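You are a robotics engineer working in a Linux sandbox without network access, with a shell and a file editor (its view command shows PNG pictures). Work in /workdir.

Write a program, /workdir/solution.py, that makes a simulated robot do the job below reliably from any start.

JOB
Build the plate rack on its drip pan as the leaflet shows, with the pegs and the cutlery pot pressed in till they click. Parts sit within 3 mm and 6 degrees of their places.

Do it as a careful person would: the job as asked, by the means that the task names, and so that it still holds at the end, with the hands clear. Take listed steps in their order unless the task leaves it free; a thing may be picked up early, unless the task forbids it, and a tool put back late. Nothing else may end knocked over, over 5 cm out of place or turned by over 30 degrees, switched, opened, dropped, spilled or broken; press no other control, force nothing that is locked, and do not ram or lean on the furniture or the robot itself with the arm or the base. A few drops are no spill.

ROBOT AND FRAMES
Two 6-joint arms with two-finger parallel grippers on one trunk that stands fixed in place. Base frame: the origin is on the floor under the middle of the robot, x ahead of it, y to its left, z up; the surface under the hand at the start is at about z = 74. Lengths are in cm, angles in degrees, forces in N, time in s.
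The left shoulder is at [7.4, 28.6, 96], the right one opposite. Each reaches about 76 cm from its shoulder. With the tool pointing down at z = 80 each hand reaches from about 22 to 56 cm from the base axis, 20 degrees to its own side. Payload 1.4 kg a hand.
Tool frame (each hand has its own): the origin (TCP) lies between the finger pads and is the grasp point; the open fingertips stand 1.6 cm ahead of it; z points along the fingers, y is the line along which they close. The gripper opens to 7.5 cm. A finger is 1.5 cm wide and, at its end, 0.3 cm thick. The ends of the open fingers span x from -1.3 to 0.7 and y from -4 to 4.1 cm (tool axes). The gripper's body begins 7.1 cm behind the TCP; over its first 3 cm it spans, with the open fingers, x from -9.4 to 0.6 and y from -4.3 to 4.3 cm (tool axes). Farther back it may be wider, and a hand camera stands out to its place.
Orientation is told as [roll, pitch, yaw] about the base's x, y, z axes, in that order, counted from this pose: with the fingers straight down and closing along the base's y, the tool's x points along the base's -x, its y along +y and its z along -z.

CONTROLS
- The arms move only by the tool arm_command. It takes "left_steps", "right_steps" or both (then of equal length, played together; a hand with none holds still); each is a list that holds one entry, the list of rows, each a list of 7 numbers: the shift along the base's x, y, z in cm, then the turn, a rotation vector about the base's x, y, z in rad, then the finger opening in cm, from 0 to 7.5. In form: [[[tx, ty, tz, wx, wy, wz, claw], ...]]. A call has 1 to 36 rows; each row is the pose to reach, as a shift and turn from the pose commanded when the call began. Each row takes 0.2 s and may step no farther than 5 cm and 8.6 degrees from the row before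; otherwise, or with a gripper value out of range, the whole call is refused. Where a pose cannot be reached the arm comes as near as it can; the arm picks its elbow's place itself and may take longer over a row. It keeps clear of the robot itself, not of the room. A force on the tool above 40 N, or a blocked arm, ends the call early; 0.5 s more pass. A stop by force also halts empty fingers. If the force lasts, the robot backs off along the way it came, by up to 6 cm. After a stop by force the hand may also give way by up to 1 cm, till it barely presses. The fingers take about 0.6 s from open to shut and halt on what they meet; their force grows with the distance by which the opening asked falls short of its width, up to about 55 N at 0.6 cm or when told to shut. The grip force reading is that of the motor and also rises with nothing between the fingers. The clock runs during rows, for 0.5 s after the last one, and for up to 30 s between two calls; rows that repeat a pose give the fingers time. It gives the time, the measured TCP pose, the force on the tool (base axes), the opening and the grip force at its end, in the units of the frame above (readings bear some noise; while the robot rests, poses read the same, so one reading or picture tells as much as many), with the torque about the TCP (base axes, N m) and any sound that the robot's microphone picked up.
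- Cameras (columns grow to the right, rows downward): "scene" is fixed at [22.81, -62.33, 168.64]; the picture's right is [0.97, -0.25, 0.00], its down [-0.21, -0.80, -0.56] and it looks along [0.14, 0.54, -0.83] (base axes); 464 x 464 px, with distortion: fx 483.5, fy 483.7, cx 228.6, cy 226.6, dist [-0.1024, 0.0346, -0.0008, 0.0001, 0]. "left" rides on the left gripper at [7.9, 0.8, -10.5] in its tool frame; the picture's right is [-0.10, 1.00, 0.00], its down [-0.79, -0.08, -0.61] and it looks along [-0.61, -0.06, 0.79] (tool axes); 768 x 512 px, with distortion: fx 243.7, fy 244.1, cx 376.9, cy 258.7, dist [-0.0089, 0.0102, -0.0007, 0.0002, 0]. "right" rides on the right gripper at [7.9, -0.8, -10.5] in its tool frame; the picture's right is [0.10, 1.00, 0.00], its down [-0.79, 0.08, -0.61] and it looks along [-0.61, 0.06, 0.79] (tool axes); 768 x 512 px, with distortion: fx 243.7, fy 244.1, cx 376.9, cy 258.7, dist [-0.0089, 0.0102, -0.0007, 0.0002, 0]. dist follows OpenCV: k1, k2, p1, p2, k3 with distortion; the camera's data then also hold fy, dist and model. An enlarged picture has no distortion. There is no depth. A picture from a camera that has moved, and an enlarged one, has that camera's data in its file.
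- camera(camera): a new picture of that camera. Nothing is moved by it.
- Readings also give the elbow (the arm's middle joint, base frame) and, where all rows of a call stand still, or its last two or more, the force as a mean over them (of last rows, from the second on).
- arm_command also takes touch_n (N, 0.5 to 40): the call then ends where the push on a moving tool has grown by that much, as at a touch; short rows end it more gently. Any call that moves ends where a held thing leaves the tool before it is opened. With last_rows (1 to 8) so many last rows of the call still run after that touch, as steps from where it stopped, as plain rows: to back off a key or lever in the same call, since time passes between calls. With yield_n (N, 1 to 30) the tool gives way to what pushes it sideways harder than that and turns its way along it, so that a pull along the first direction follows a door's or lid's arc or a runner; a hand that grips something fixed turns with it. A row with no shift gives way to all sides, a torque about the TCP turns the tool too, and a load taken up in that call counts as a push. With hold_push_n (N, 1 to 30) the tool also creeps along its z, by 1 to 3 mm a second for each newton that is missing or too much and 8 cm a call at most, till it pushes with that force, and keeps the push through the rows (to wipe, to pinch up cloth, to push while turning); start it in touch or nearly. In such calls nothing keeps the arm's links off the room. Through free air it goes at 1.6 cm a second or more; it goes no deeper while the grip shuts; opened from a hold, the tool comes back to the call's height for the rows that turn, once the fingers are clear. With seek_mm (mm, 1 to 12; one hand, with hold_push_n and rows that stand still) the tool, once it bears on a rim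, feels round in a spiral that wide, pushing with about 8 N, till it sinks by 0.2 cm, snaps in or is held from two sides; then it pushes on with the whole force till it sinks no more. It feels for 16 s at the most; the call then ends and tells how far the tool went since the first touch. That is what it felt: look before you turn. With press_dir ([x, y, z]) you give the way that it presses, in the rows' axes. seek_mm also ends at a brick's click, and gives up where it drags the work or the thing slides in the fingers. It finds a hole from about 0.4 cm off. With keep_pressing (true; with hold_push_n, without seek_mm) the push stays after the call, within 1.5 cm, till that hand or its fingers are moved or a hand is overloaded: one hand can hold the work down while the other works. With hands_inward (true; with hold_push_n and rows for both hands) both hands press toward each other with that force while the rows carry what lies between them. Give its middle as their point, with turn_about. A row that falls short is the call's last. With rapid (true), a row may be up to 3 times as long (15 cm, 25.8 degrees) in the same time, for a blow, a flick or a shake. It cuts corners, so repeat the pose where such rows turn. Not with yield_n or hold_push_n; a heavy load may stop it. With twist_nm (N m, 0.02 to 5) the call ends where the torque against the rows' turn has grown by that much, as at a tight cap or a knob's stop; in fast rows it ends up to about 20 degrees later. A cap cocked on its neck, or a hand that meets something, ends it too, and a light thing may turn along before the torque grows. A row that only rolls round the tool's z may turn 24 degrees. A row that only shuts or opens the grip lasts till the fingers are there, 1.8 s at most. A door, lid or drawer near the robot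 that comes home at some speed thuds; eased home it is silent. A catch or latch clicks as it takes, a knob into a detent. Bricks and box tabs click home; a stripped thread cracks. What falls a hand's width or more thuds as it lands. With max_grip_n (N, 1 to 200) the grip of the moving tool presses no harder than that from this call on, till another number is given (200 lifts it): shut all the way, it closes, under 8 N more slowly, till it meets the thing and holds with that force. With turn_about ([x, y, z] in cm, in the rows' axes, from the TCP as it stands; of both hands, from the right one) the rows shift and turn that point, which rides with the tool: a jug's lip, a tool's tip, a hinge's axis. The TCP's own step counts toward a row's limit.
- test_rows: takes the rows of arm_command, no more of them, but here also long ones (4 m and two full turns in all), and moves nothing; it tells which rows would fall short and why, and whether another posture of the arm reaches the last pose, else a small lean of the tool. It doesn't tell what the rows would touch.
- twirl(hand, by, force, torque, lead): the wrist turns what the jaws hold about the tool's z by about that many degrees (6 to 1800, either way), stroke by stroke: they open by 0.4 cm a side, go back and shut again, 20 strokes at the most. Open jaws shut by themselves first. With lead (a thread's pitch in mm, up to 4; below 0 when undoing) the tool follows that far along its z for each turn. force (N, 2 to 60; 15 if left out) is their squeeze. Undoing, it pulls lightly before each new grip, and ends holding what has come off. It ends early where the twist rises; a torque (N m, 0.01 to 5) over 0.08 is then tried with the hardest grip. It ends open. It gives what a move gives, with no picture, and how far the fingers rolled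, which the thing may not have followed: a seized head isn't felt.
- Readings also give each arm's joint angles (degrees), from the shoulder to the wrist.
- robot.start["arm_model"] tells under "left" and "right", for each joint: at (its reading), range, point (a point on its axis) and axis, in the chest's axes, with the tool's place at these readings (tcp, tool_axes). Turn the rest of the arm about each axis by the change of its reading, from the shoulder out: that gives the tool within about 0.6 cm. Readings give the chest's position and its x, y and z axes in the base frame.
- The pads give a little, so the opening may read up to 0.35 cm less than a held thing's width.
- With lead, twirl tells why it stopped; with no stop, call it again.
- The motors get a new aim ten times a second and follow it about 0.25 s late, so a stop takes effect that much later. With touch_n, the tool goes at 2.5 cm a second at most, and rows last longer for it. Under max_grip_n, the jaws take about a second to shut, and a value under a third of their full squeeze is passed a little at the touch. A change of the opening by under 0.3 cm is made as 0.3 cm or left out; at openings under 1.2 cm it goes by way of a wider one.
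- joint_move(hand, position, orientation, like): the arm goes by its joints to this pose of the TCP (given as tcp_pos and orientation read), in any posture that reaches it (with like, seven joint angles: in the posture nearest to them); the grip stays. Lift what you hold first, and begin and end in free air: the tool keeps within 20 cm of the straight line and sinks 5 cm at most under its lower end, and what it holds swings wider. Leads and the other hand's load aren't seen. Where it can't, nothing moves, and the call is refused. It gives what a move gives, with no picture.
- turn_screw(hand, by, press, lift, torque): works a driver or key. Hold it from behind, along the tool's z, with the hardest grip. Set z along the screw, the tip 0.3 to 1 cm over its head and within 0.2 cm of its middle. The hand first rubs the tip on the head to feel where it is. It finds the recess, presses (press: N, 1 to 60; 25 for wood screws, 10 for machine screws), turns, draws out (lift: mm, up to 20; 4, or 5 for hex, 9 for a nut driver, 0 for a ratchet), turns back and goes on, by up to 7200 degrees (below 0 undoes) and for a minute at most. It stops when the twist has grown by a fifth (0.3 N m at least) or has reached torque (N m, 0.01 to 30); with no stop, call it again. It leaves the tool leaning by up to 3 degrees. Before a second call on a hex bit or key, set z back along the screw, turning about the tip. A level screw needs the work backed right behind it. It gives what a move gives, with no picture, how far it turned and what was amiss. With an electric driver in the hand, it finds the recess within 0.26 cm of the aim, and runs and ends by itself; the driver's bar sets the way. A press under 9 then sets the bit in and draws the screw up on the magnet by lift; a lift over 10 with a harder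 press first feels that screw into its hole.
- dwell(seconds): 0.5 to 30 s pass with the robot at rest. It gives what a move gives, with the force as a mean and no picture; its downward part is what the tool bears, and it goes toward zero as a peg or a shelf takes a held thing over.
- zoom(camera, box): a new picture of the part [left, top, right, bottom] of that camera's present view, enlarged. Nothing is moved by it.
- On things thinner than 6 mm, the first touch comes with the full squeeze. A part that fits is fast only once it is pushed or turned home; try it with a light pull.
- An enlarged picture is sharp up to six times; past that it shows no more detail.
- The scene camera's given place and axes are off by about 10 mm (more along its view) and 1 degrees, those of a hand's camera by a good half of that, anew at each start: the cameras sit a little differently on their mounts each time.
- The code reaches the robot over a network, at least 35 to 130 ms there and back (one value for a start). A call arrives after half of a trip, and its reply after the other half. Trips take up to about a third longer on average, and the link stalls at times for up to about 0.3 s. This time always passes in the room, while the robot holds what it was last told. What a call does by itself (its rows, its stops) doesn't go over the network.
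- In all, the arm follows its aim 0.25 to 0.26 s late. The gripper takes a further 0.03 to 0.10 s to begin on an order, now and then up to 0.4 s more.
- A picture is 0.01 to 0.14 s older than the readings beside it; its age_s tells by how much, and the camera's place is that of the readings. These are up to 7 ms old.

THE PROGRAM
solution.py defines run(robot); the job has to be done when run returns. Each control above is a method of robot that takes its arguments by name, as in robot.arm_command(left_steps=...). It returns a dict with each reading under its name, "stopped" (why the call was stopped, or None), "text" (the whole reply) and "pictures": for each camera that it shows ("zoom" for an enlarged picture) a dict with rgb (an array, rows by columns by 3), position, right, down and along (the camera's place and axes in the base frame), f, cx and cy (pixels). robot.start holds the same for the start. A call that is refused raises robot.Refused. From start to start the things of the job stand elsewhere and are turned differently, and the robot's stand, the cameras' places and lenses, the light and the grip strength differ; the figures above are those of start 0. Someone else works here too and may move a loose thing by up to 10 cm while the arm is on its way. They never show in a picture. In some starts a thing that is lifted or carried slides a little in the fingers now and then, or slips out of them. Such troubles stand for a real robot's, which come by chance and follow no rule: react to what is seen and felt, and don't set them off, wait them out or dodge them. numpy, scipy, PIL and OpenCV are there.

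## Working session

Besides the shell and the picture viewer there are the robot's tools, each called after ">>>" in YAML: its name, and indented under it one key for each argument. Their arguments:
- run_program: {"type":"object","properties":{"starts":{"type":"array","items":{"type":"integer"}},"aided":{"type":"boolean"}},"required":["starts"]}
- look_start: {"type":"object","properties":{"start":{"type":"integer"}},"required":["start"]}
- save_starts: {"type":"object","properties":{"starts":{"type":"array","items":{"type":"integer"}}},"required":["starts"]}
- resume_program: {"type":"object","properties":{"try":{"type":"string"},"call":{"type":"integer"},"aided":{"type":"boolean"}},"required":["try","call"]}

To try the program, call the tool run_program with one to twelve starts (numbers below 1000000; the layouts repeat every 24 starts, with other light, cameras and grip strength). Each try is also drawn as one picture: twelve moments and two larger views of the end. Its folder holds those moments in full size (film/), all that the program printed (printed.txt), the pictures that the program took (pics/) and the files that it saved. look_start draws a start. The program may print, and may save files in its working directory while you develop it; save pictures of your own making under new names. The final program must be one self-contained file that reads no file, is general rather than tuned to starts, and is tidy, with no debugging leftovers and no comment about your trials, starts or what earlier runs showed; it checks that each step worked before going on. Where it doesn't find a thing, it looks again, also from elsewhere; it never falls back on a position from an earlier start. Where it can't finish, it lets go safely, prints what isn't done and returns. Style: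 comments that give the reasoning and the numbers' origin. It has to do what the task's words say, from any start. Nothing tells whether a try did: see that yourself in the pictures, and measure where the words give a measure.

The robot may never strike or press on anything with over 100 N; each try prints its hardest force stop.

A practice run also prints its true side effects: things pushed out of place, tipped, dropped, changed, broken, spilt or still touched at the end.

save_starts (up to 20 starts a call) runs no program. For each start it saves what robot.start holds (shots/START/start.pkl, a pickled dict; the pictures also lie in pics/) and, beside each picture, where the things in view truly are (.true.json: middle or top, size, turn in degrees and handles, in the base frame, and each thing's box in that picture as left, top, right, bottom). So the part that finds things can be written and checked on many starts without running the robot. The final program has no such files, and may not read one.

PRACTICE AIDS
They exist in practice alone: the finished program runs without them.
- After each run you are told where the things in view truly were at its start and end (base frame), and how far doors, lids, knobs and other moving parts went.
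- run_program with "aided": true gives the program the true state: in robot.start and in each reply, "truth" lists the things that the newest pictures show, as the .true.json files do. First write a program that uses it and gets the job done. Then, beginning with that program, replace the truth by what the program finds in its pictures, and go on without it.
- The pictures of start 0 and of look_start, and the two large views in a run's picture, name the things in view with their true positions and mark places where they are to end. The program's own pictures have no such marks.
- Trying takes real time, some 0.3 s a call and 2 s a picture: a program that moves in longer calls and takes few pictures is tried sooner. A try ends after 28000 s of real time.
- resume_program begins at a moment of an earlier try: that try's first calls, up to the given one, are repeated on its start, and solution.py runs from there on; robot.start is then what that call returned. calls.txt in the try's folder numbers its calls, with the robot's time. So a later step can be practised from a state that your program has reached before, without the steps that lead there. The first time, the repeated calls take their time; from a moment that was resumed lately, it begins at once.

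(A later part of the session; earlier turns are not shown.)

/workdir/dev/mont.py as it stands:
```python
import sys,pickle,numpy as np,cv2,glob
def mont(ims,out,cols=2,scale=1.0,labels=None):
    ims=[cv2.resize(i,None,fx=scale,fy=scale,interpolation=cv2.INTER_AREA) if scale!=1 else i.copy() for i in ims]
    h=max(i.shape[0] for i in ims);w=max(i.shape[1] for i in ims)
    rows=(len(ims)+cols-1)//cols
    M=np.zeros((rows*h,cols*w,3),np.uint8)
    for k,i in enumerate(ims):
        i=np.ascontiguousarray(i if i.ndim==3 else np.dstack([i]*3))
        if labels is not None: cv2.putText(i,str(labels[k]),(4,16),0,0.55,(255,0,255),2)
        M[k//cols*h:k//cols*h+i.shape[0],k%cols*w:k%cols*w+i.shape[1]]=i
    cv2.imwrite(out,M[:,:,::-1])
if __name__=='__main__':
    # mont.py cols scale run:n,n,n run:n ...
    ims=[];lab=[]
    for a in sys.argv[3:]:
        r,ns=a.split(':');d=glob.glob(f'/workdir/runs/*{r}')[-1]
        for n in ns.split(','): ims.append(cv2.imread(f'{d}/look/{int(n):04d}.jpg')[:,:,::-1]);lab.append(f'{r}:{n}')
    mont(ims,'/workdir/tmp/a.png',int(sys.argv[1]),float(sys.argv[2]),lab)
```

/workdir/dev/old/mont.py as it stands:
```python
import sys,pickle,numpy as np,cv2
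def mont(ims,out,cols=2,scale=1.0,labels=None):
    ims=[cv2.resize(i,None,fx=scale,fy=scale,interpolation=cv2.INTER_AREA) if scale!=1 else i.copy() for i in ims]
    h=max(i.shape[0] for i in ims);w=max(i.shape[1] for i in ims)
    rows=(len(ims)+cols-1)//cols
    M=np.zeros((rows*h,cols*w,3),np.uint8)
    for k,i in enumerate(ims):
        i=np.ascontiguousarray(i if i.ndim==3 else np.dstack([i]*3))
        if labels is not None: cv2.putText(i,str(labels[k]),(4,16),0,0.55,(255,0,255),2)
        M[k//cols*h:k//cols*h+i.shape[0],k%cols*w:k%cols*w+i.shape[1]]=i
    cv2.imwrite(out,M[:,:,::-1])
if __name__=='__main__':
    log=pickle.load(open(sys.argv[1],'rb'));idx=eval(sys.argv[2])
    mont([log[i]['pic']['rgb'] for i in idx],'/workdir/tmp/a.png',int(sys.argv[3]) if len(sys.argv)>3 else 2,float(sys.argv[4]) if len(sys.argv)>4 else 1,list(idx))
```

>>> run_program:
  starts: [24,29,26,28,30,34]
  aided: true

```text
start 24: the program ran to its end; ended at 536 s after 324 calls; force stops 0; side effects: none; picture: runs/021_start24/film.png
truly, at the start (base frame, cm): drip pan middle [32.4, 5.2, 74.7], turned 178.0 degrees; rack foot middle [31.0, 22.2, 76.6], turned -90.0 degrees; rack foot middle [31.0, 27.4, 76.6], turned -90.0 degrees; plain rail middle [35.0, 32.8, 75.7], turned 0.0 degrees; plain rail middle [35.0, 38.4, 75.7], turned 0.0 degrees; green rail middle [36.8, 51.5, 75.4], turned -152.0 degrees; long peg middle [47.5, -22.0, 80.7], turned -90.0 degrees; long peg middle [47.5, -28.0, 80.7], turned -90.0 degrees; long peg middle [47.5, -34.0, 80.7], turned -90.0 degrees; long peg middle [47.5, -40.0, 80.7], turned -90.0 degrees; long peg middle [41.3, -22.0, 80.7], turned -90.0 degrees; long peg middle [41.3, -28.0, 80.7], turned -90.0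 degrees; long peg middle [41.3, -34.0, 80.7], turned -90.0 degrees; long peg middle [41.3, -40.0, 80.7], turned -90.0 degrees; short peg middle [35.0, -22.0, 78.7], turned -90.0 degrees; short peg middle [35.0, -28.0, 78.7], turned -90.0 degrees
truly, at the end (base frame, cm): drip pan middle [32.4, 5.2, 74.7], turned 178.0 degrees; rack foot middle [41.4, 24.0, 76.6], turned 101.0 degrees; rack foot middle [31.0, 27.3, 76.6], turned -90.0 degrees; plain rail middle [35.0, 32.8, 75.7], turned 0.0 degrees; plain rail middle [35.0, 38.4, 75.7], turned 0.0 degrees; green rail middle [36.8, 51.5, 75.4], turned -152.0 degrees; long peg middle [47.5, -22.0, 80.7], turned -90.0 degrees; long peg middle [47.5, -28.0, 80.7], turned -90.0 degrees; long peg middle [47.5, -34.0, 80.7], turned -90.0 degrees; long peg middle [47.5, -40.0, 80.7], turned -90.0 degrees; long peg middle [41.3, -22.0, 80.7], turned -90.0 degrees; long peg middle [41.3, -28.0, 80.7], turned -90.0 degrees; long peg middle [41.3, -34.0, 80.7], turned -90.0 degrees; long peg middle [41.3, -40.0, 80.7], turned -90.0 degrees; short peg middle [35.0, -22.0, 78.7], turned -90.0 degrees; short peg middle [35.0, -28.0, 78.7], turned -90.0 degrees
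left foot: the foot did not show where expected
left foot: the pan did not show where expected
left foot: the pan did not show where expected
left foot: the pan did not show where expected
left foot: the pan did not show where expected
left foot: the foot and the pan did not show where expected
left foot: the foot and the pan did not show where expected
Not done: left foot, right foot, back rail, middle rail, front rail, long peg in hole 4 of the back rail, long peg in hole 3 of the back rail, long peg in hole 2 of the back rail, long peg in hole 1 of the back rail, long peg in hole 4 of the middle rail, long peg in hole 3 of the middle rail, long peg in hole 2 of the middle rail, long peg in hole 1 of the middle rail, short peg in hole 3 of the front rail, short peg in hole 2 of the front rail, short peg in hole 1 of the front rail, pot in hole 4 of the front rail
end 324 calls 536 s 16 min

start 29: the program ran to its end; ended at 560 s after 315 calls; force stops 0; side effects: none; picture: runs/021_start29/film.png
truly, at the start (base frame, cm): drip pan middle [36.5, 6.0, 74.7], turned -90.0 degrees; rack foot middle [19.0, 9.9, 75.8], turned 162.0 degrees; rack foot middle [29.1, 32.3, 76.6], turned -91.0 degrees; plain rail middle [33.2, 37.6, 75.7], turned -1.0 degrees; plain rail middle [33.3, 43.2, 75.7], turned -1.0 degrees; green rail middle [33.4, 48.8, 75.7], turned -1.0 degrees; long peg middle [47.3, -16.4, 80.7], turned -90.0 degrees; long peg middle [47.3, -22.4, 80.7], turned -90.0 degrees; long peg middle [47.3, -28.4, 80.7], turned -90.0 degrees; long peg middle [47.4, -34.4, 80.7], turned -90.0 degrees; long peg middle [41.1, -16.4, 80.7], turned -90.0 degrees; long peg middle [41.1, -22.4, 80.7], turned -90.0 degrees; long peg middle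 [41.1, -28.4, 80.7], turned -90.0 degrees; long peg middle [41.2, -34.4, 80.7], turned -90.0 degrees; short peg middle [34.8, -16.5, 78.7], turned -90.0 degrees; short peg middle [34.8, -22.5, 78.7], turned -90.0 degrees
truly, at the end (base frame, cm): drip pan middle [36.5, 6.0, 74.7], turned -90.0 degrees; rack foot middle [20.6, 14.0, 75.8], turned 162.0 degrees; rack foot middle [36.5, 18.0, 76.2], turned -90.0 degrees; plain rail middle [33.2, 37.6, 75.7], turned -1.0 degrees; plain rail middle [33.3, 43.2, 75.7], turned -1.0 degrees; green rail middle [33.4, 48.8, 75.7], turned -1.0 degrees; long peg middle [47.3, -16.4, 80.7], turned -90.0 degrees; long peg middle [47.3, -22.4, 80.7], turned -90.0 degrees; long peg middle [47.3, -28.4, 80.7], turned -90.0 degrees; long peg middle [47.4, -34.4, 80.7], turned -90.0 degrees; long peg middle [41.1, -16.4, 80.7], turned -90.0 degrees; long peg middle [41.1, -22.4, 80.7], turned -90.0 degrees; long peg middle [41.1, -28.4, 80.7], turned -90.0 degrees; long peg middle [41.2, -34.4, 80.7], turned -90.0 degrees; short peg middle [34.8, -16.5, 78.7], turned -90.0 degrees; short peg middle [34.8, -22.5, 78.7], turned -90.0 degrees
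right foot: the foot did not show where expected
right foot: the foot did not show where expected
right foot: the foot did not show where expected
right foot: the foot did not show where expected
right foot: the foot did not show where expected
right foot: the foot did not show where expected
right foot: the foot did not show where expected
Not done: right foot, back rail, middle rail, front rail, long peg in hole 1 of the back rail, long peg in hole 2 of the back rail, long peg in hole 3 of the back rail, long peg in hole 4 of the back rail, long peg in hole 1 of the middle rail, long peg in hole 2 of the middle rail, long peg in hole 3 of the middle rail, long peg in hole 4 of the middle rail, short peg in hole 1 of the front rail, short peg in hole 2 of the front rail, short peg in hole 3 of the front rail, pot in hole 4 of the front rail
end 315 calls 560 s 15 min

start 26: the program ran to its end; ended at 1085 s after 813 calls; force stops 0; side effects: none; picture: runs/021_start26/film.png
truly, at the start (base frame, cm): drip pan middle [45.2, 10.6, 74.7], turned -90.0 degrees; rack foot middle [30.8, 31.1, 76.6], turned 92.0 degrees; rack foot middle [35.1, 36.4, 76.6], turned -87.0 degrees; plain rail middle [44.0, 42.1, 75.7], turned 1.0 degrees; plain rail middle [44.4, 49.5, 75.7], turned 172.0 degrees; green rail middle [37.6, 63.9, 74.9], turned -23.0 degrees; long peg middle [53.7, -14.8, 80.7], turned -94.0 degrees; long peg middle [53.3, -20.8, 80.7], turned -94.0 degrees; long peg middle [52.9, -26.8, 80.7], turned -94.0 degrees; long peg middle [52.4, -32.8, 80.7], turned -94.0 degrees; long peg middle [47.5, -14.4, 80.7], turned -94.0 degrees; long peg middle [47.1, -20.4, 80.7], turned -94.0 degrees; long peg middle [46.7, -26.4, 80.7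], turned -94.0 degrees; long peg middle [46.2, -32.4, 80.7], turned -94.0 degrees; short peg middle [41.2, -14.0, 78.7], turned -94.0 degrees; short peg middle [40.8, -19.9, 78.7], turned -94.0 degrees
truly, at the end (base frame, cm): drip pan middle [45.2, 10.6, 74.7], turned -90.0 degrees; rack foot middle [45.1, 22.5, 76.2], turned 90.0 degrees; rack foot middle [45.1, -1.5, 76.2], turned -90.0 degrees; plain rail middle [51.9, 10.5, 77.5], turned -90.0 degrees; plain rail middle [45.1, 10.5, 77.5], turned 90.0 degrees; green rail middle [38.3, 10.5, 77.5], turned -90.0 degrees; long peg middle [45.1, 18.0, 83.1], turned -57.0 degrees; long peg middle [51.9, 8.0, 83.0], turned -69.0 degrees; long peg middle [51.9, 13.0, 83.0], turned -52.0 degrees; long peg middle [45.1, 13.0, 83.1], turned -46.0 degrees; long peg middle [51.8, 18.0, 83.5], turned -58.0 degrees; long peg middle [51.8, 2.9, 83.5], turned -70.0 degrees; long peg middle [45.1, 8.0, 83.1], turned -52.0 degrees; long peg middle [45.1, 3.0, 83.1], turned -51.0 degrees; short peg middle [38.4, 18.0, 81.0], turned -64.0 degrees; short peg middle [38.4, 13.1, 81.0], turned -48.0 degrees
long peg in hole 2 of the middle rail: the long peg did not show where expected
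pot in hole 4 of the front rail: the green rail did not show where expected
The rack is built.
end 813 calls 1085 s 47 min

start 28: the program ran to its end; ended at 897 s after 630 calls; force stops 0; side effects: none; picture: runs/021_start28/film.png
truly, at the start (base frame, cm): drip pan middle [44.7, 15.5, 74.7], turned -85.0 degrees; rack foot middle [34.0, 36.3, 76.6], turned -89.0 degrees; rack foot middle [33.9, 41.5, 76.6], turned -89.0 degrees; plain rail middle [37.9, 46.9, 75.7], turned 1.0 degrees; plain rail middle [47.8, 70.3, 74.9], turned -2.0 degrees; green rail middle [41.2, 56.9, 75.7], turned 22.0 degrees; long peg middle [53.0, -7.4, 80.7], turned -85.0 degrees; long peg middle [53.5, -13.4, 80.7], turned -85.0 degrees; long peg middle [54.0, -19.4, 80.7], turned -85.0 degrees; long peg middle [54.5, -25.3, 80.7], turned -85.0 degrees; long peg middle [46.8, -7.9, 80.7], turned -85.0 degrees; long peg middle [47.3, -13.9, 80.7], turned -85.0 degrees; long peg middle [47.8, -19.9, 80.7], turned -85.0 degrees; long peg middle [48.3, -25.8, 80.7], turned -85.0 degrees; short peg middle [40.5, -8.4, 78.7], turned -85.0 degrees; short peg middle [41.0, -14.4, 78.7], turned -85.0 degrees
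truly, at the end (base frame, cm): drip pan middle [44.7, 15.5, 74.7], turned -85.0 degrees; rack foot middle [43.7, 27.5, 76.2], turned -85.0 degrees; rack foot middle [45.8, 3.6, 76.2], turned -85.0 degrees; plain rail middle [51.5, 16.1, 77.5], turned -85.0 degrees; plain rail middle [44.8, 15.5, 77.5], turned -85.0 degrees; green rail middle [38.0, 14.9, 77.5], turned -85.0 degrees; long peg middle [51.3, 18.6, 83.1], turned -52.0 degrees; long peg middle [44.1, 22.9, 83.1], turned -50.0 degrees; long peg middle [44.6, 18.0, 83.5], turned -46.0 degrees; long peg middle [52.3, 8.7, 83.5], turned -53.0 degrees; long peg middle [50.9, 23.6, 83.1], turned -45.0 degrees; long peg middle [51.7, 13.6, 83.2], turned -49.0 degrees; long peg middle [45.4, 8.0, 83.1], turned -55.0 degrees; long peg middle [45.0, 13.0, 83.1], turned -47.0 degrees; short peg middle [37.4, 22.3, 81.0], turned -47.0 degrees; short peg middle [32.2, 17.0, 75.7], turned -48.0 degrees
right foot: the foot did not show where expected
The rack is built.
end 630 calls 897 s 35 min

start 30: the program ran to its end; ended at 1167 s after 850 calls; force stops 1, the hardest at 40 N; side effects: none; picture: runs/021_start30/film.png
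truly, at the start (base frame, cm): drip pan middle [49.1, 6.5, 74.7], turned -98.0 degrees; rack foot middle [46.0, 27.2, 76.6], turned -90.0 degrees; rack foot middle [46.0, 32.4, 76.6], turned -90.0 degrees; plain rail middle [50.0, 37.8, 75.7], turned 0.0 degrees; plain rail middle [50.0, 43.4, 75.7], turned 0.0 degrees; green rail middle [49.7, 54.5, 74.9], turned 179.0 degrees; long peg middle [63.7, -16.9, 80.7], turned -88.0 degrees; long peg middle [63.9, -22.9, 80.7], turned -88.0 degrees; long peg middle [64.1, -28.9, 80.7], turned -88.0 degrees; long peg middle [64.3, -34.9, 80.7], turned -88.0 degrees; long peg middle [57.5, -17.1, 80.7], turned -88.0 degrees; long peg middle [57.7, -23.1, 80.7], turned -88.0 degrees; long peg middle [57.9, -29.1, 80.7], turned -88.0 degrees; long peg middle [58.1, -35.1, 80.7], turned -88.0 degrees; short peg middle [51.2, -17.3, 78.7], turned -88.0 degrees; short peg middle [51.4, -23.3, 78.7], turned -88.0 degrees
truly, at the end (base frame, cm): drip pan middle [49.1, 6.5, 74.7], turned -99.0 degrees; rack foot middle [47.4, -5.5, 76.2], turned -99.0 degrees; rack foot middle [50.9, 18.2, 76.2], turned -99.0 degrees; plain rail middle [55.8, 5.3, 77.5], turned -98.0 degrees; plain rail middle [49.1, 6.3, 77.5], turned -98.0 degrees; green rail middle [53.7, -33.3, 76.6], turned -65.0 degrees; long peg middle [48.0, -1.2, 83.1], turned -73.0 degrees; long peg middle [49.4, 8.7, 83.1], turned -60.0 degrees; long peg middle [50.1, 13.7, 83.1], turned -48.0 degrees; long peg middle [48.7, 3.7, 83.1], turned -36.0 degrees; long peg middle [56.2, 7.8, 83.1], turned -64.0 degrees; long peg middle [55.4, 2.8, 83.1], turned -70.0 degrees; long peg middle [56.1, 11.9, 79.0], turned -51.0 degrees; long peg middle [54.8, -2.1,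 83.1], turned -45.0 degrees; short peg middle [51.2, -17.3, 78.7], turned -88.0 degrees; short peg middle [51.4, -23.3, 78.7], turned -76.0 degrees
left foot: the left foot is not seated
long peg in hole 1 of the back rail: the right arm stopped: stopped in row 4 (right hand): the force on the tool passed its limit at 40 N (the readings are from after the stop); the commanded pose is now the measured one
short peg in hole 1 of the front rail: the green rail did not show where expected
short peg in hole 1 of the front rail: the short peg could not be brought to its place as it was held
short peg in hole 1 of the front rail: the pan did not show where expected
short peg in hole 1 of the front rail: the pan did not show where expected
short peg in hole 1 of the front rail: the green rail did not show where expected
short peg in hole 1 of the front rail: the green rail did not show where expected
short peg in hole 1 of the front rail: no hand can get at a short peg
Not done: short peg in hole 1 of the front rail, short peg in hole 2 of the front rail, short peg in hole 3 of the front rail, pot in hole 4 of the front rail
end 850 calls 1167 s 42 min

start 34: the program ran to its end; ended at 815 s after 573 calls; force stops 0; side effects: none; picture: runs/021_start34/film.png
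truly, at the start (base frame, cm): drip pan middle [41.3, -4.3, 74.7], turned -93.0 degrees; rack foot middle [37.4, 17.7, 76.6], turned -87.0 degrees; rack foot middle [37.2, 22.9, 76.6], turned -87.0 degrees; plain rail middle [41.0, 28.5, 75.7], turned 3.0 degrees; plain rail middle [40.7, 34.1, 75.7], turned 3.0 degrees; green rail middle [43.6, 47.3, 75.4], turned -26.0 degrees; long peg middle [53.7, -28.8, 80.7], turned -91.0 degrees; long peg middle [53.6, -34.8, 80.7], turned -91.0 degrees; long peg middle [53.5, -40.8, 80.7], turned -91.0 degrees; long peg middle [53.4, -46.8, 80.7], turned -91.0 degrees; long peg middle [47.5, -28.8, 80.7], turned -91.0 degrees; long peg middle [47.4, -34.8, 80.7], turned -91.0 degrees; long peg middle [47.3, -40.7, 80.7], turned -91.0 degrees; long peg middle [47.2, -46.7, 80.7], turned -91.0 degrees; short peg middle [41.2, -28.7, 78.7], turned -91.0 degrees; short peg middle [41.1, -34.7, 78.7], turned -91.0 degrees
truly, at the end (base frame, cm): drip pan middle [41.2, -4.2, 74.7], turned -93.0 degrees; rack foot middle [40.5, -16.2, 76.2], turned -93.0 degrees; rack foot middle [41.8, 7.8, 76.2], turned -93.0 degrees; plain rail middle [41.1, -4.2, 77.5], turned -93.0 degrees; plain rail middle [47.9, -4.6, 77.5], turned -93.0 degrees; green rail middle [34.3, -3.8, 77.5], turned -93.0 degrees; long peg middle [41.5, 3.3, 83.1], turned -44.0 degrees; long peg middle [40.8, -11.7, 83.1], turned -64.0 degrees; long peg middle [41.3, -1.7, 83.1], turned -55.0 degrees; long peg middle [40.9, -6.8, 83.1], turned -44.0 degrees; long peg middle [48.1, -2.1, 83.1], turned -65.0 degrees; long peg middle [47.8, -7.1, 83.1], turned -52.0 degrees; long peg middle [47.5, -12.1, 83.0], turned -52.0 degrees; long peg middle [48.3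, 2.9, 83.1], turned -37.0 degrees; short peg middle [41.2, -28.7, 78.7], turned -91.0 degrees; short peg middle [40.9, -38.8, 75.6], turned -57.0 degrees
short peg in hole 1 of the front rail: the short peg did not show where expected
short peg in hole 1 of the front rail: the short peg did not show where expected
short peg in hole 1 of the front rail: the short peg did not show where expected
short peg in hole 1 of the front rail: the short peg did not show where expected
short peg in hole 1 of the front rail: no hand can get at a short peg
short peg in hole 1 of the front rail: no hand can get at a short peg
short peg in hole 1 of the front rail: no hand can get at a short peg
Not done: short peg in hole 1 of the front rail, short peg in hole 2 of the front rail, short peg in hole 3 of the front rail, pot in hole 4 of the front rail
end 573 calls 815 s 30 min
```

```bash
cd /workdir; dev/lg 021_start24 40 130
```

```text
  [41] look r 
   survey -> ..  
  find pan True [33.3  5.3 74. ]z[0. 0. 1.] yaw -2 cpu 10
  find stand True [ 35.4 -31.   74. ]z[0. 0. 1.] yaw -90 cpu 20
  find green rail True [37.3 51.3 74.7]z[ 0.04 -0.    1.  ] yaw -152 cpu 9
  find plain rail True [35.7 38.2 74.9]z[0. 0. 1.] yaw -0 cpu 10
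  find plain rail True [35.7 32.7 74.9]z[ 0.   -0.01  1.  ] yaw -0 cpu 10
  find foot True [31.3 21.8 74.7]z[ 0.   -0.01  1.  ] yaw -0 cpu 9
  find foot True [31.5 27.  74.7]z[0. 0. 1.] yaw -0 cpu 8
  find pot True [ 61.  -32.5  76.9]z[-0.92 -0.4  -0.01] yaw 22 cpu 4
[41] t52 fetch left foot
[41] t52 choose left foot
   choose -> (left foot [-0.  -0.2  4.1]z[-0.   -0.09 -1.  ])  
[41] t52 pick left foot [-0.  -0.2  4.1]z[-0.   -0.09 -1.  ]
  [43] look l pa+72/83:0.10 pl+82/82:0.07 fo-28/16:0.15 fo+64/52:0.05
  [44] look l pa+72/83:0.08 pl+83/83:0.01 fo-29/15:0.16 fo+66/54:0.03
[44] t86 recover the foot did not show where expected
[44] t86 lose foot
[45] t89 survey
  [47] look l pa+62/70:0.14 st+69/53:0.09 pl+81/81:0.05 pl+74/78:0.01 fo+65/59:0.05
  [49] look l pa+54/61:0.16 st+55/47:0.08 pl+84/84:0.07 pl+76/75:0.03 fo+58/61:0.06 po+51/48:0.05
  [51] look l pa+65/73:0.10 st+64/53:0.04 po+47/50:0.10
  [53] look l pa+72/77:0.14 st+71/71:0.04 gr+63/77:0.16 pl+70/69:0.08 pl+72/73:0.01 fo+66/62:0.02
  [55] look l pa+68/73:0.07 st+66/48:0.03 gr+66/73:0.03 pl+73/71:0.03 pl+67/72:0.01 fo+59/50:0.01
  [57] look l pa+65/74:0.03 gr+61/56:0.12 pl+70/73:0.05 pl+55/84:0.05 fo+61/62:0.06
  [59] look l gr+59/41:0.11 pl+54/82:0.05 pl+65/73:0.05
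  [61] look l pa+68/68:0.03 gr+65/61:0.16 pl+69/80:0.06 pl+66/72:0.03 fo+61/52:0.06
  [64] look r pa+67/77:0.06 st+70/59:0.04 pl+80/86:0.11 pl+89/88:0.01 fo+77/70:0.05 po+62/56:0.10
  [66] look r pa+60/66:0.08 st+73/60:0.02 gr+73/79:0.08 pl+82/87:0.04 pl+87/87:0.01 fo+68/70:0.05 po+64/65:0.03
  [68] look r pa+77/85:0.02 gr+81/82:0.02 pl+81/85:0.03 pl+88/86:0.01 fo+82/73:0.01
  [70] look r pa+76/85:0.14 st+70/56:0.04 po+67/69:0.03
  [72] look r pa+72/78:0.13 st+72/60:0.03 po+69/66:0.04
  [74] look r pa+73/83:0.14 st+71/53:0.04 po+62/50:0.02
  [76] look r st+74/50:0.09 po+57/63:0.07
  [78] look r st+70/57:0.09 po+63/57:0.04
   survey -> ..  cpu 5
  find foot True [28.5 21.8 74.8]z[0. 0. 1.] yaw -0 cpu 6
[78] t134 fetch left foot
[78] t134 choose left foot
   choose -> (left foot [-0.  -0.2  4.1]z[-0.   -0.09 -1.  ])  
[78] t134 pick left foot [-0.  -0.2  4.1]z[-0.   -0.09 -1.  ]
  [81] look l pa+67/81:0.12 pl+80/80:0.07 pl+74/81:0.03 fo+68/62:0.04 fo+69/53:0.07
  [83] look l pa+68/79:0.18 pl+70/75:0.09 pl+77/85:0.03 fo+61/64:0.04 fo+68/70:0.06
  [86] look l pa+63/80:0.03 pl+79/76:0.03 pl+76/84:0.01 fo+64/68:0.01 fo*+63/62:0.08
   pick -> None inhand [ 0.02  0.04 -0.02  1.26  0.57 -0.4 ] w 0.67 
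   fetch -> foot  
[86] t153 fit left foot foot
  [88] look l pa-26/31:0.19 st+58/53:0.31 pl+76/71:0.05 pl+73/74:0.04 po+70/75:0.06 fo+55/68:0.14 fo*+74/74:0.01
  [89] look l pa-27/33:0.13 st+57/52:0.19 pl+76/74:0.07 pl+74/77:0.04 po+69/73:0.06 fo+53/66:0.08 fo*+75/74:0.01
[89] t158 recover the pan did not show where expected
[89] t158 lose pan
[90] t161 survey
  [92] look l st+61/51:0.11 pl+72/72:0.06 pl+71/75:0.01 fo+64/47:0.04 fo*+71/59:0.04
  [94] look l st+58/48:0.17 pl+80/74:0.06 pl+75/77:0.01 po+38/24:0.06 fo+62/54:0.04 fo*+68/63:0.01
  [96] look l st+60/41:0.08 fo*+70/64:0.01
  [98] look l gr+70/74:0.14 pl+74/63:0.03 pl+64/62:0.02 fo*+68/58:0.01
  [100] look l gr+60/64:0.10 pl+66/81:0.03 pl+75/75:0.02 fo+61/52:0.03 fo*+71/55:0.01
  [102] look l gr+75/74:0.11 pl+69/67:0.06 pl+61/69:0.01 fo+68/69:0.01 fo*+66/51:0.01
  [104] look l gr+53/69:0.13 pl+72/78:0.05 fo*+62/62:0.03
  [106] look l gr+51/71:0.13 pl+68/69:0.04 pl+64/77:0.04 fo+60/75:0.04 fo*+59/58:0.02
  [108] look r st+69/55:0.06 pl+89/86:0.01 po+70/73:0.02 fo+80/67:0.05
  [110] look r st+67/58:0.04 pl+84/85:0.03 pl+89/87:0.01 po+66/75:0.01 fo+82/76:0.03
  [112] look r pl+94/94:0.01 pl+88/85:0.02 fo+79/64:0.04
  [114] look r st+70/51:0.05 po+71/72:0.02
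  [116] look r st+72/60:0.10 po+66/69:0.02
  [118] look r st+68/54:0.02 po+65/57:0.06
  [120] look r st+68/60:0.04 po+63/58:0.04
  [122] look r st+71/60:0.07 po+61/63:0.01
   survey -> ..  cpu 5
  find pan True [32.9  4.5 74. ]z[-0. -0.  1.] yaw 178 cpu 7
[122] t204 fetch left foot
   fetch -> foot  
[122] t204 fit left foot foot
  [124] look l pa-26/33:0.16 st+57/53:0.29 pl+77/75:0.05 pl+75/77:0.03 po+67/71:0.05 fo+52/63:0.04 fo*+73/74:0.01
  [125] look l pa-26/33:0.12 st+57/52:0.20 pl+77/76:0.06 pl+75/76:0.03 po+67/73:0.05 fo+52/63:0.03 fo*+73/75:0.01
[125] t216 recover the pan did not show where expected
[125] t216 lose pan
[126] t218 set_down foot
  [128] look l pl+74/75:0.07 pl+73/84:0.08 fo+70/66:0.03 fo*+63/56:0.04
  [129] steer* [ 0.07 -0.04  1.45] -> [-0.06 -0.09 -0.06] F [-0.5  0.9  0.3] play 0.14
  [130] steer* [-0.06 -0.09  0.27] -> [-0.07 -0.14  0.01] F [-1.8  0.1 -0.7] play 0.14
```

View /workdir/runs/021_start24/film.png

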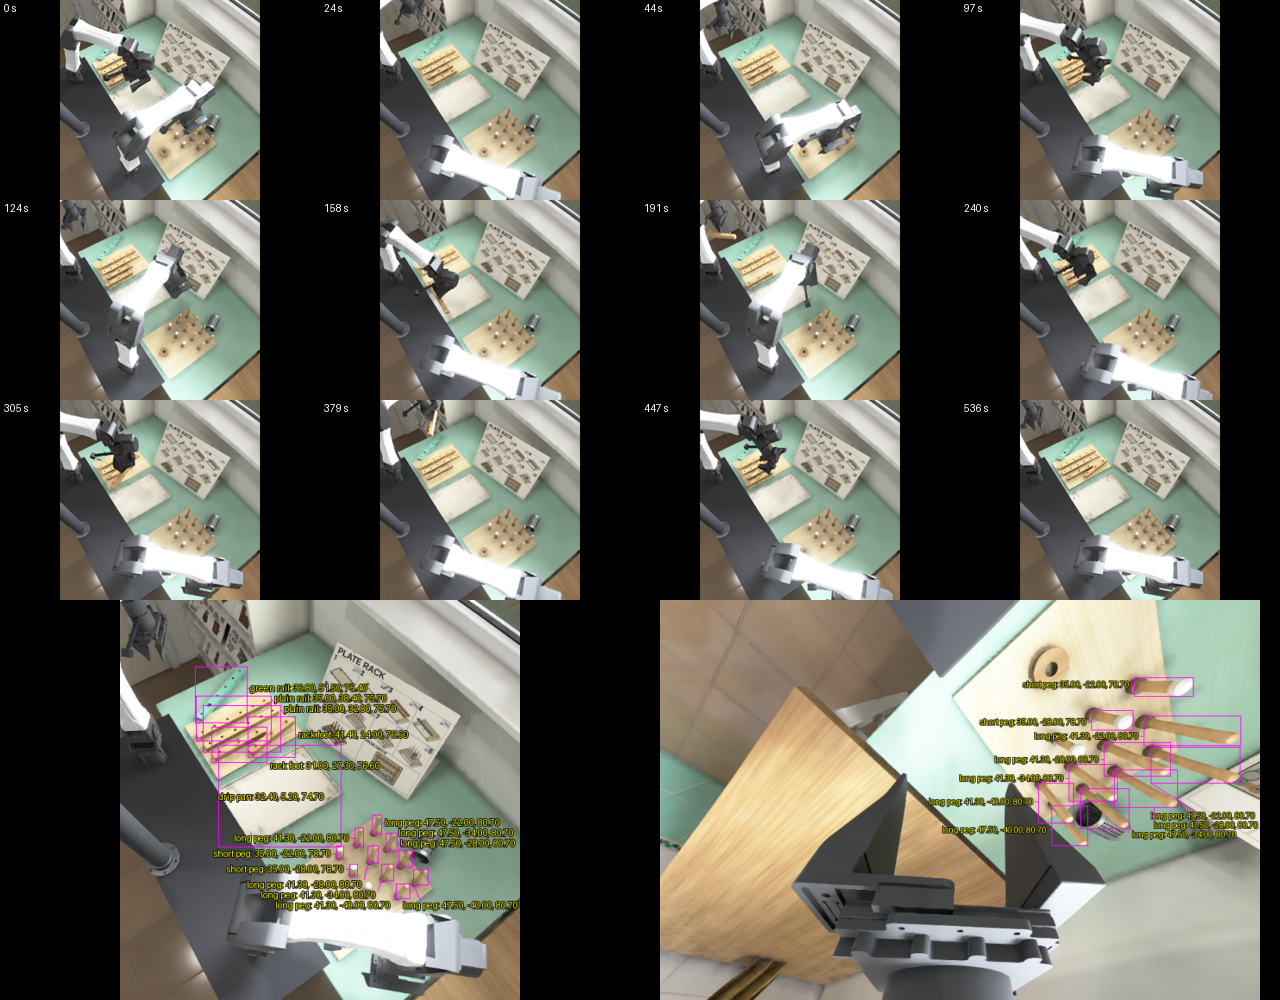

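```bash
cd /workdir; python dev/mont.py 2 0.9 021_start24:43,81,88,89
```

```text
(no output)
```

View /workdir/tmp/a.png

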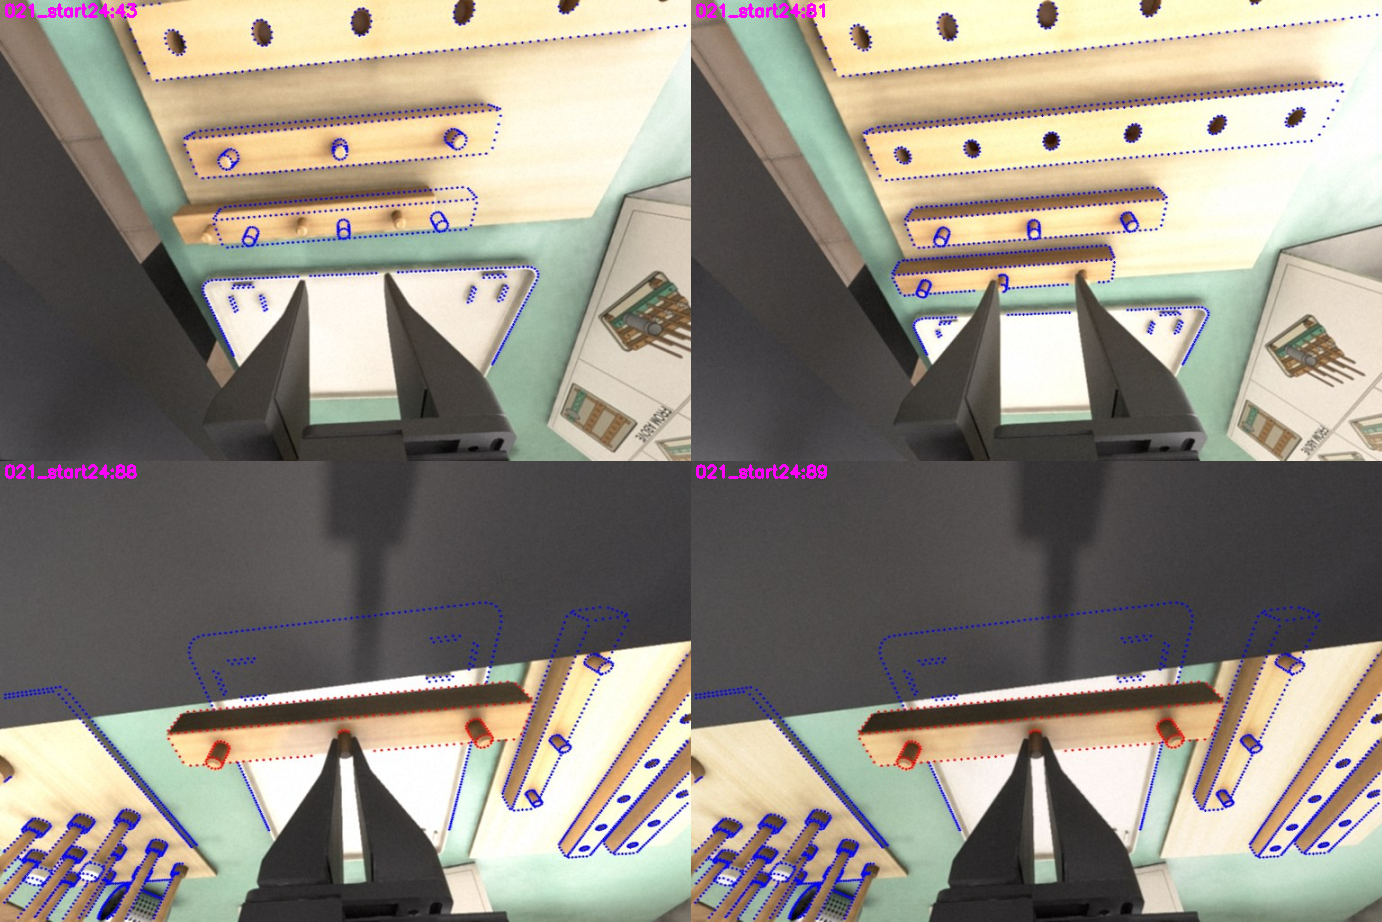

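```bash
cd /workdir; dev/lg 021_start29 41 330 | grep -v "look [lr] .*" | head -70; dev/lg 021_start29 41 330 | grep -B4 -A1 "recover" | head -70
```

```text
   survey -> ..  
  find pan True [36.2  6.5 74. ]z[0. 0. 1.] yaw 90 cpu 10
  find stand True [ 34.7 -24.9  74. ]z[0. 0. 1.] yaw -89 cpu 17
  find green rail True [32.7 49.2 75. ]z[ 0.01 -0.02  1.  ] yaw -0 cpu 9
  find plain rail True [32.7 43.5 74.9]z[ 0.01 -0.01  1.  ] yaw -1 cpu 10
  find plain rail True [32.7 38.  74.8]z[0. 0. 1.] yaw -1 cpu 10
  find foot True [28.6 32.6 74.7]z[-0.   -0.01  1.  ] yaw -1 cpu 9
  find foot True [18.7 10.3 74. ]z[-0.02  0.    1.  ] yaw 72 cpu 7
  find pot True [ 23.3 -31.7  77.6]z[ 0.05 -1.    0.  ] yaw -93 cpu 3
[41] t50 fetch left foot
[41] t50 choose left foot
   choose -> (left foot [0.  0.  2.2]z[ 0.17  0.   -0.98])  
[41] t50 pick left foot [0.  0.  2.2]z[ 0.17  0.   -0.98]
   pick -> None inhand [-0.06 -0.   -0.21  0.76  0.34  0.  ] w 2.32 
   fetch -> foot  
[49] t90 fit left foot foot
  [54] steer [-0.11  0.06  0.2 ] -> [-0.07  0.03 -0.02] F [-1.   1.2  0. ] play 0.13
   line_up -> None [[-0.06, 0.06, 0.98], [-0.06, 0.04, 0.96]] tilt 0.1 F [-1.   1.2  0. ] 
  [56] steer* [-0.06  0.05  0.92] -> [ 0.06 -0.01  0.08] F [ 0.4  0.4 -0.1] play 0.14
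  [57] steer* [ 0.06 -0.01  0.41] -> [-0.01  0.01  0.2 ] F [-2.8  1.   7.8] play 0.12
   lower -> True [[0.0, 0.02, -0.03], [0.0, -0.01, -0.01]] tilt 0.2 F [-2.8  1.   7.8] 
   accept -> None [[-0.03, -0.05, -0.0], [-0.03, -0.03, -0.0]] tilt 0.0 F  
   fit -> None [[-0.03, -0.05, -0.0], [-0.03, -0.03, -0.0]] tilt 0.0 F  
[61] t103 fetch right foot
[61] t103 choose right foot
   choose -> (right foot [ 6.9 -0.2  4.1]z[ 0.04 -0.08 -1.  ])  
[61] t103 pick right foot [ 6.9 -0.2  4.1]z[ 0.04 -0.08 -1.  ]
[65] t116 recover the foot did not show where expected
[65] t116 lose foot
[66] t118 survey
   survey -> ..  cpu 6
  find foot True [18.7 10.2 74. ]z[0. 0. 1.] yaw 72 cpu 7
[102] t174 fetch right foot
[102] t174 choose right foot
   choose -> (right foot [ 6.8 -0.2  4.1]z[-0.   -0.09 -1.  ])  
[102] t174 pick right foot [ 6.8 -0.2  4.1]z[-0.   -0.09 -1.  ]
[105] t189 recover the foot did not show where expected
[105] t189 lose foot
[106] t192 survey
   survey -> ..  cpu 6
  find foot True [18.7 10.2 74. ]z[ 0.02 -0.01  1.  ] yaw 72 cpu 6
[141] t244 fetch right foot
[141] t244 choose right foot
   choose -> (right foot [ 6.9 -0.2  4.1]z[ 0.04 -0.08 -1.  ])  
[141] t244 pick right foot [ 6.9 -0.2  4.1]z[ 0.04 -0.08 -1.  ]
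[144] t259 recover the foot did not show where expected
[144] t259 lose foot
[145] t261 survey
   survey -> ..  cpu 7
  find foot True [18.7 10.  74. ]z[-0. -0.  1.] yaw 73 cpu 8
[186] t322 fetch right foot
[186] t322 choose right foot
   choose -> (right foot [ 6.8 -0.2  4.1]z[-0.   -0.09 -1.  ])  
[186] t322 pick right foot [ 6.8 -0.2  4.1]z[-0.   -0.09 -1.  ]
[189] t338 recover the foot did not show where expected
[189] t338 lose foot
[190] t341 survey
   survey -> ..  cpu 6
  find foot True [18.7 10.  74.1]z[0.01 0.   1.  ] yaw 73 cpu 6
[226] t395 fetch right foot
[226] t395 choose right foot
   choose -> (right foot [ 6.9 -0.2  4.1]z[ 0.04 -0.08 -1.  ])  
[226] t395 pick right foot [ 6.9 -0.2  4.1]z[ 0.04 -0.08 -1.  ]
[229] t410 recover the foot did not show where expected
[229] t410 lose foot
[230] t412 survey
   survey -> ..  cpu 5
  find foot True [18.7 10.1 74. ]z[ 0.01 -0.01  1.  ] yaw 73 cpu 6
[265] t464 fetch right foot
[265] t464 choose right foot
   choose -> (right foot [ 6.9 -0.2  4.1]z[ 0.04 -0.08 -1.  ])  
[61] t103 pick right foot [ 6.9 -0.2  4.1]z[ 0.04 -0.08 -1.  ]
  [64] look r RK+68/74:0.28 fo+77/76:0.06 pa+64/75:0.06 st+85/85:0.06 gr+72/81:0.14 pl+64/65:0.03 pl+60/70:0.04 fo-20/19:0.09
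  [65] look r RK+68/75:0.11 fo+78/76:0.04 pa+64/75:0.04 st+85/85:0.03 gr+72/82:0.06 pl+64/63:0.02 pl+60/69:0.03 fo-20/18:0.09
[65] t116 recover the foot did not show where expected
[65] t116 lose foot
--
   choose -> (right foot [ 6.8 -0.2  4.1]z[-0.   -0.09 -1.  ])  
[102] t174 pick right foot [ 6.8 -0.2  4.1]z[-0.   -0.09 -1.  ]
  [104] look r RK+69/81:0.09 fo+70/70:0.07 pa+70/84:0.04 st+65/56:0.07 gr+83/77:0.02 pl+74/77:0.02 pl+77/81:0.00 fo-21/19:0.03
  [105] look r RK+69/82:0.04 fo+72/72:0.10 pa+70/84:0.06 st+65/57:0.08 gr+81/77:0.05 pl+75/77:0.02 pl+77/82:0.00 fo-21/20:0.03
[105] t189 recover the foot did not show where expected
[105] t189 lose foot
--
   choose -> (right foot [ 6.9 -0.2  4.1]z[ 0.04 -0.08 -1.  ])  
[141] t244 pick right foot [ 6.9 -0.2  4.1]z[ 0.04 -0.08 -1.  ]
  [143] look r RK+68/77:0.13 fo+75/75:0.02 pa+65/77:0.04 st+84/84:0.04 gr+72/82:0.07 pl+68/70:0.02 pl+57/69:0.02 fo-25/20:0.06
  [144] look r RK+66/74:0.08 fo+76/76:0.01 pa+61/74:0.04 st+85/85:0.03 gr+73/80:0.05 pl+65/64:0.02 pl+59/70:0.02 fo-25/20:0.07
[144] t259 recover the foot did not show where expected
[144] t259 lose foot
--
   choose -> (right foot [ 6.8 -0.2  4.1]z[-0.   -0.09 -1.  ])  
[186] t322 pick right foot [ 6.8 -0.2  4.1]z[-0.   -0.09 -1.  ]
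  [188] look r RK+69/83:0.05 fo+73/73:0.03 pa+69/83:0.03 st+64/56:0.07 gr+81/73:0.03 pl+76/77:0.02 pl+76/81:0.01 fo-20/21:0.04
  [189] look r RK+69/83:0.03 fo+74/74:0.04 pa+68/83:0.06 st+64/56:0.09 gr+82/75:0.02 pl+76/77:0.03 pl+75/81:0.01 fo-20/22:0.04
[189] t338 recover the foot did not show where expected
[189] t338 lose foot
--
   choose -> (right foot [ 6.9 -0.2  4.1]z[ 0.04 -0.08 -1.  ])  
[226] t395 pick right foot [ 6.9 -0.2  4.1]z[ 0.04 -0.08 -1.  ]
  [228] look r RK+68/75:0.08 fo+77/76:0.04 pa+63/75:0.04 st+84/84:0.04 gr+72/81:0.10 pl+68/72:0.02 pl+62/73:0.01 fo-28/22:0.07
  [229] look r RK+69/77:0.07 fo+77/76:0.04 pa+65/77:0.05 st+84/84:0.04 gr+73/82:0.08 pl+69/73:0.02 pl+59/73:0.01 fo-27/21:0.06
[229] t410 recover the foot did not show where expected
[229] t410 lose foot
--
   choose -> (right foot [ 6.8 -0.2  4.1]z[-0.   -0.09 -1.  ])  
[265] t464 pick right foot [ 6.8 -0.2  4.1]z[-0.   -0.09 -1.  ]
  [267] look r RK+68/82:0.07 fo+70/70:0.08 pa+69/84:0.03 st+65/57:0.07 gr+83/76:0.03 pl+74/81:0.00 pl+74/81:0.01 fo-22/21:0.07
  [268] look r RK+69/83:0.06 fo+73/73:0.09 pa+69/84:0.06 st+64/56:0.08 gr+81/75:0.05 pl+75/80:0.01 pl+78/83:0.00 fo-23/22:0.07
[268] t478 recover the foot did not show where expected
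[268] t478 lose foot
--
   choose -> (left foot [ 6.9 -0.2  4.1]z[ 0.04 -0.08 -1.  ])  
[310] t542 pick left foot [ 6.9 -0.2  4.1]z[ 0.04 -0.08 -1.  ]
  [312] look l RK+58/63:0.09 fo+65/63:0.03 pa+53/62:0.02 st+71/61:0.04 gr+74/81:0.14 pl+77/76:0.03 pl+62/73:0.01 fo-11/6:0.06
  [313] look l RK+60/65:0.06 fo+66/63:0.03 pa+56/66:0.03 st+72/61:0.02 gr+77/84:0.11 pl+77/78:0.01 pl+64/76:0.01 fo-4/3:0.01
[313] t554 recover None
```

```bash
cd /workdir; python dev/mont.py 2 0.7 021_start29:64,104,312,313
```

```text
(no output)
```

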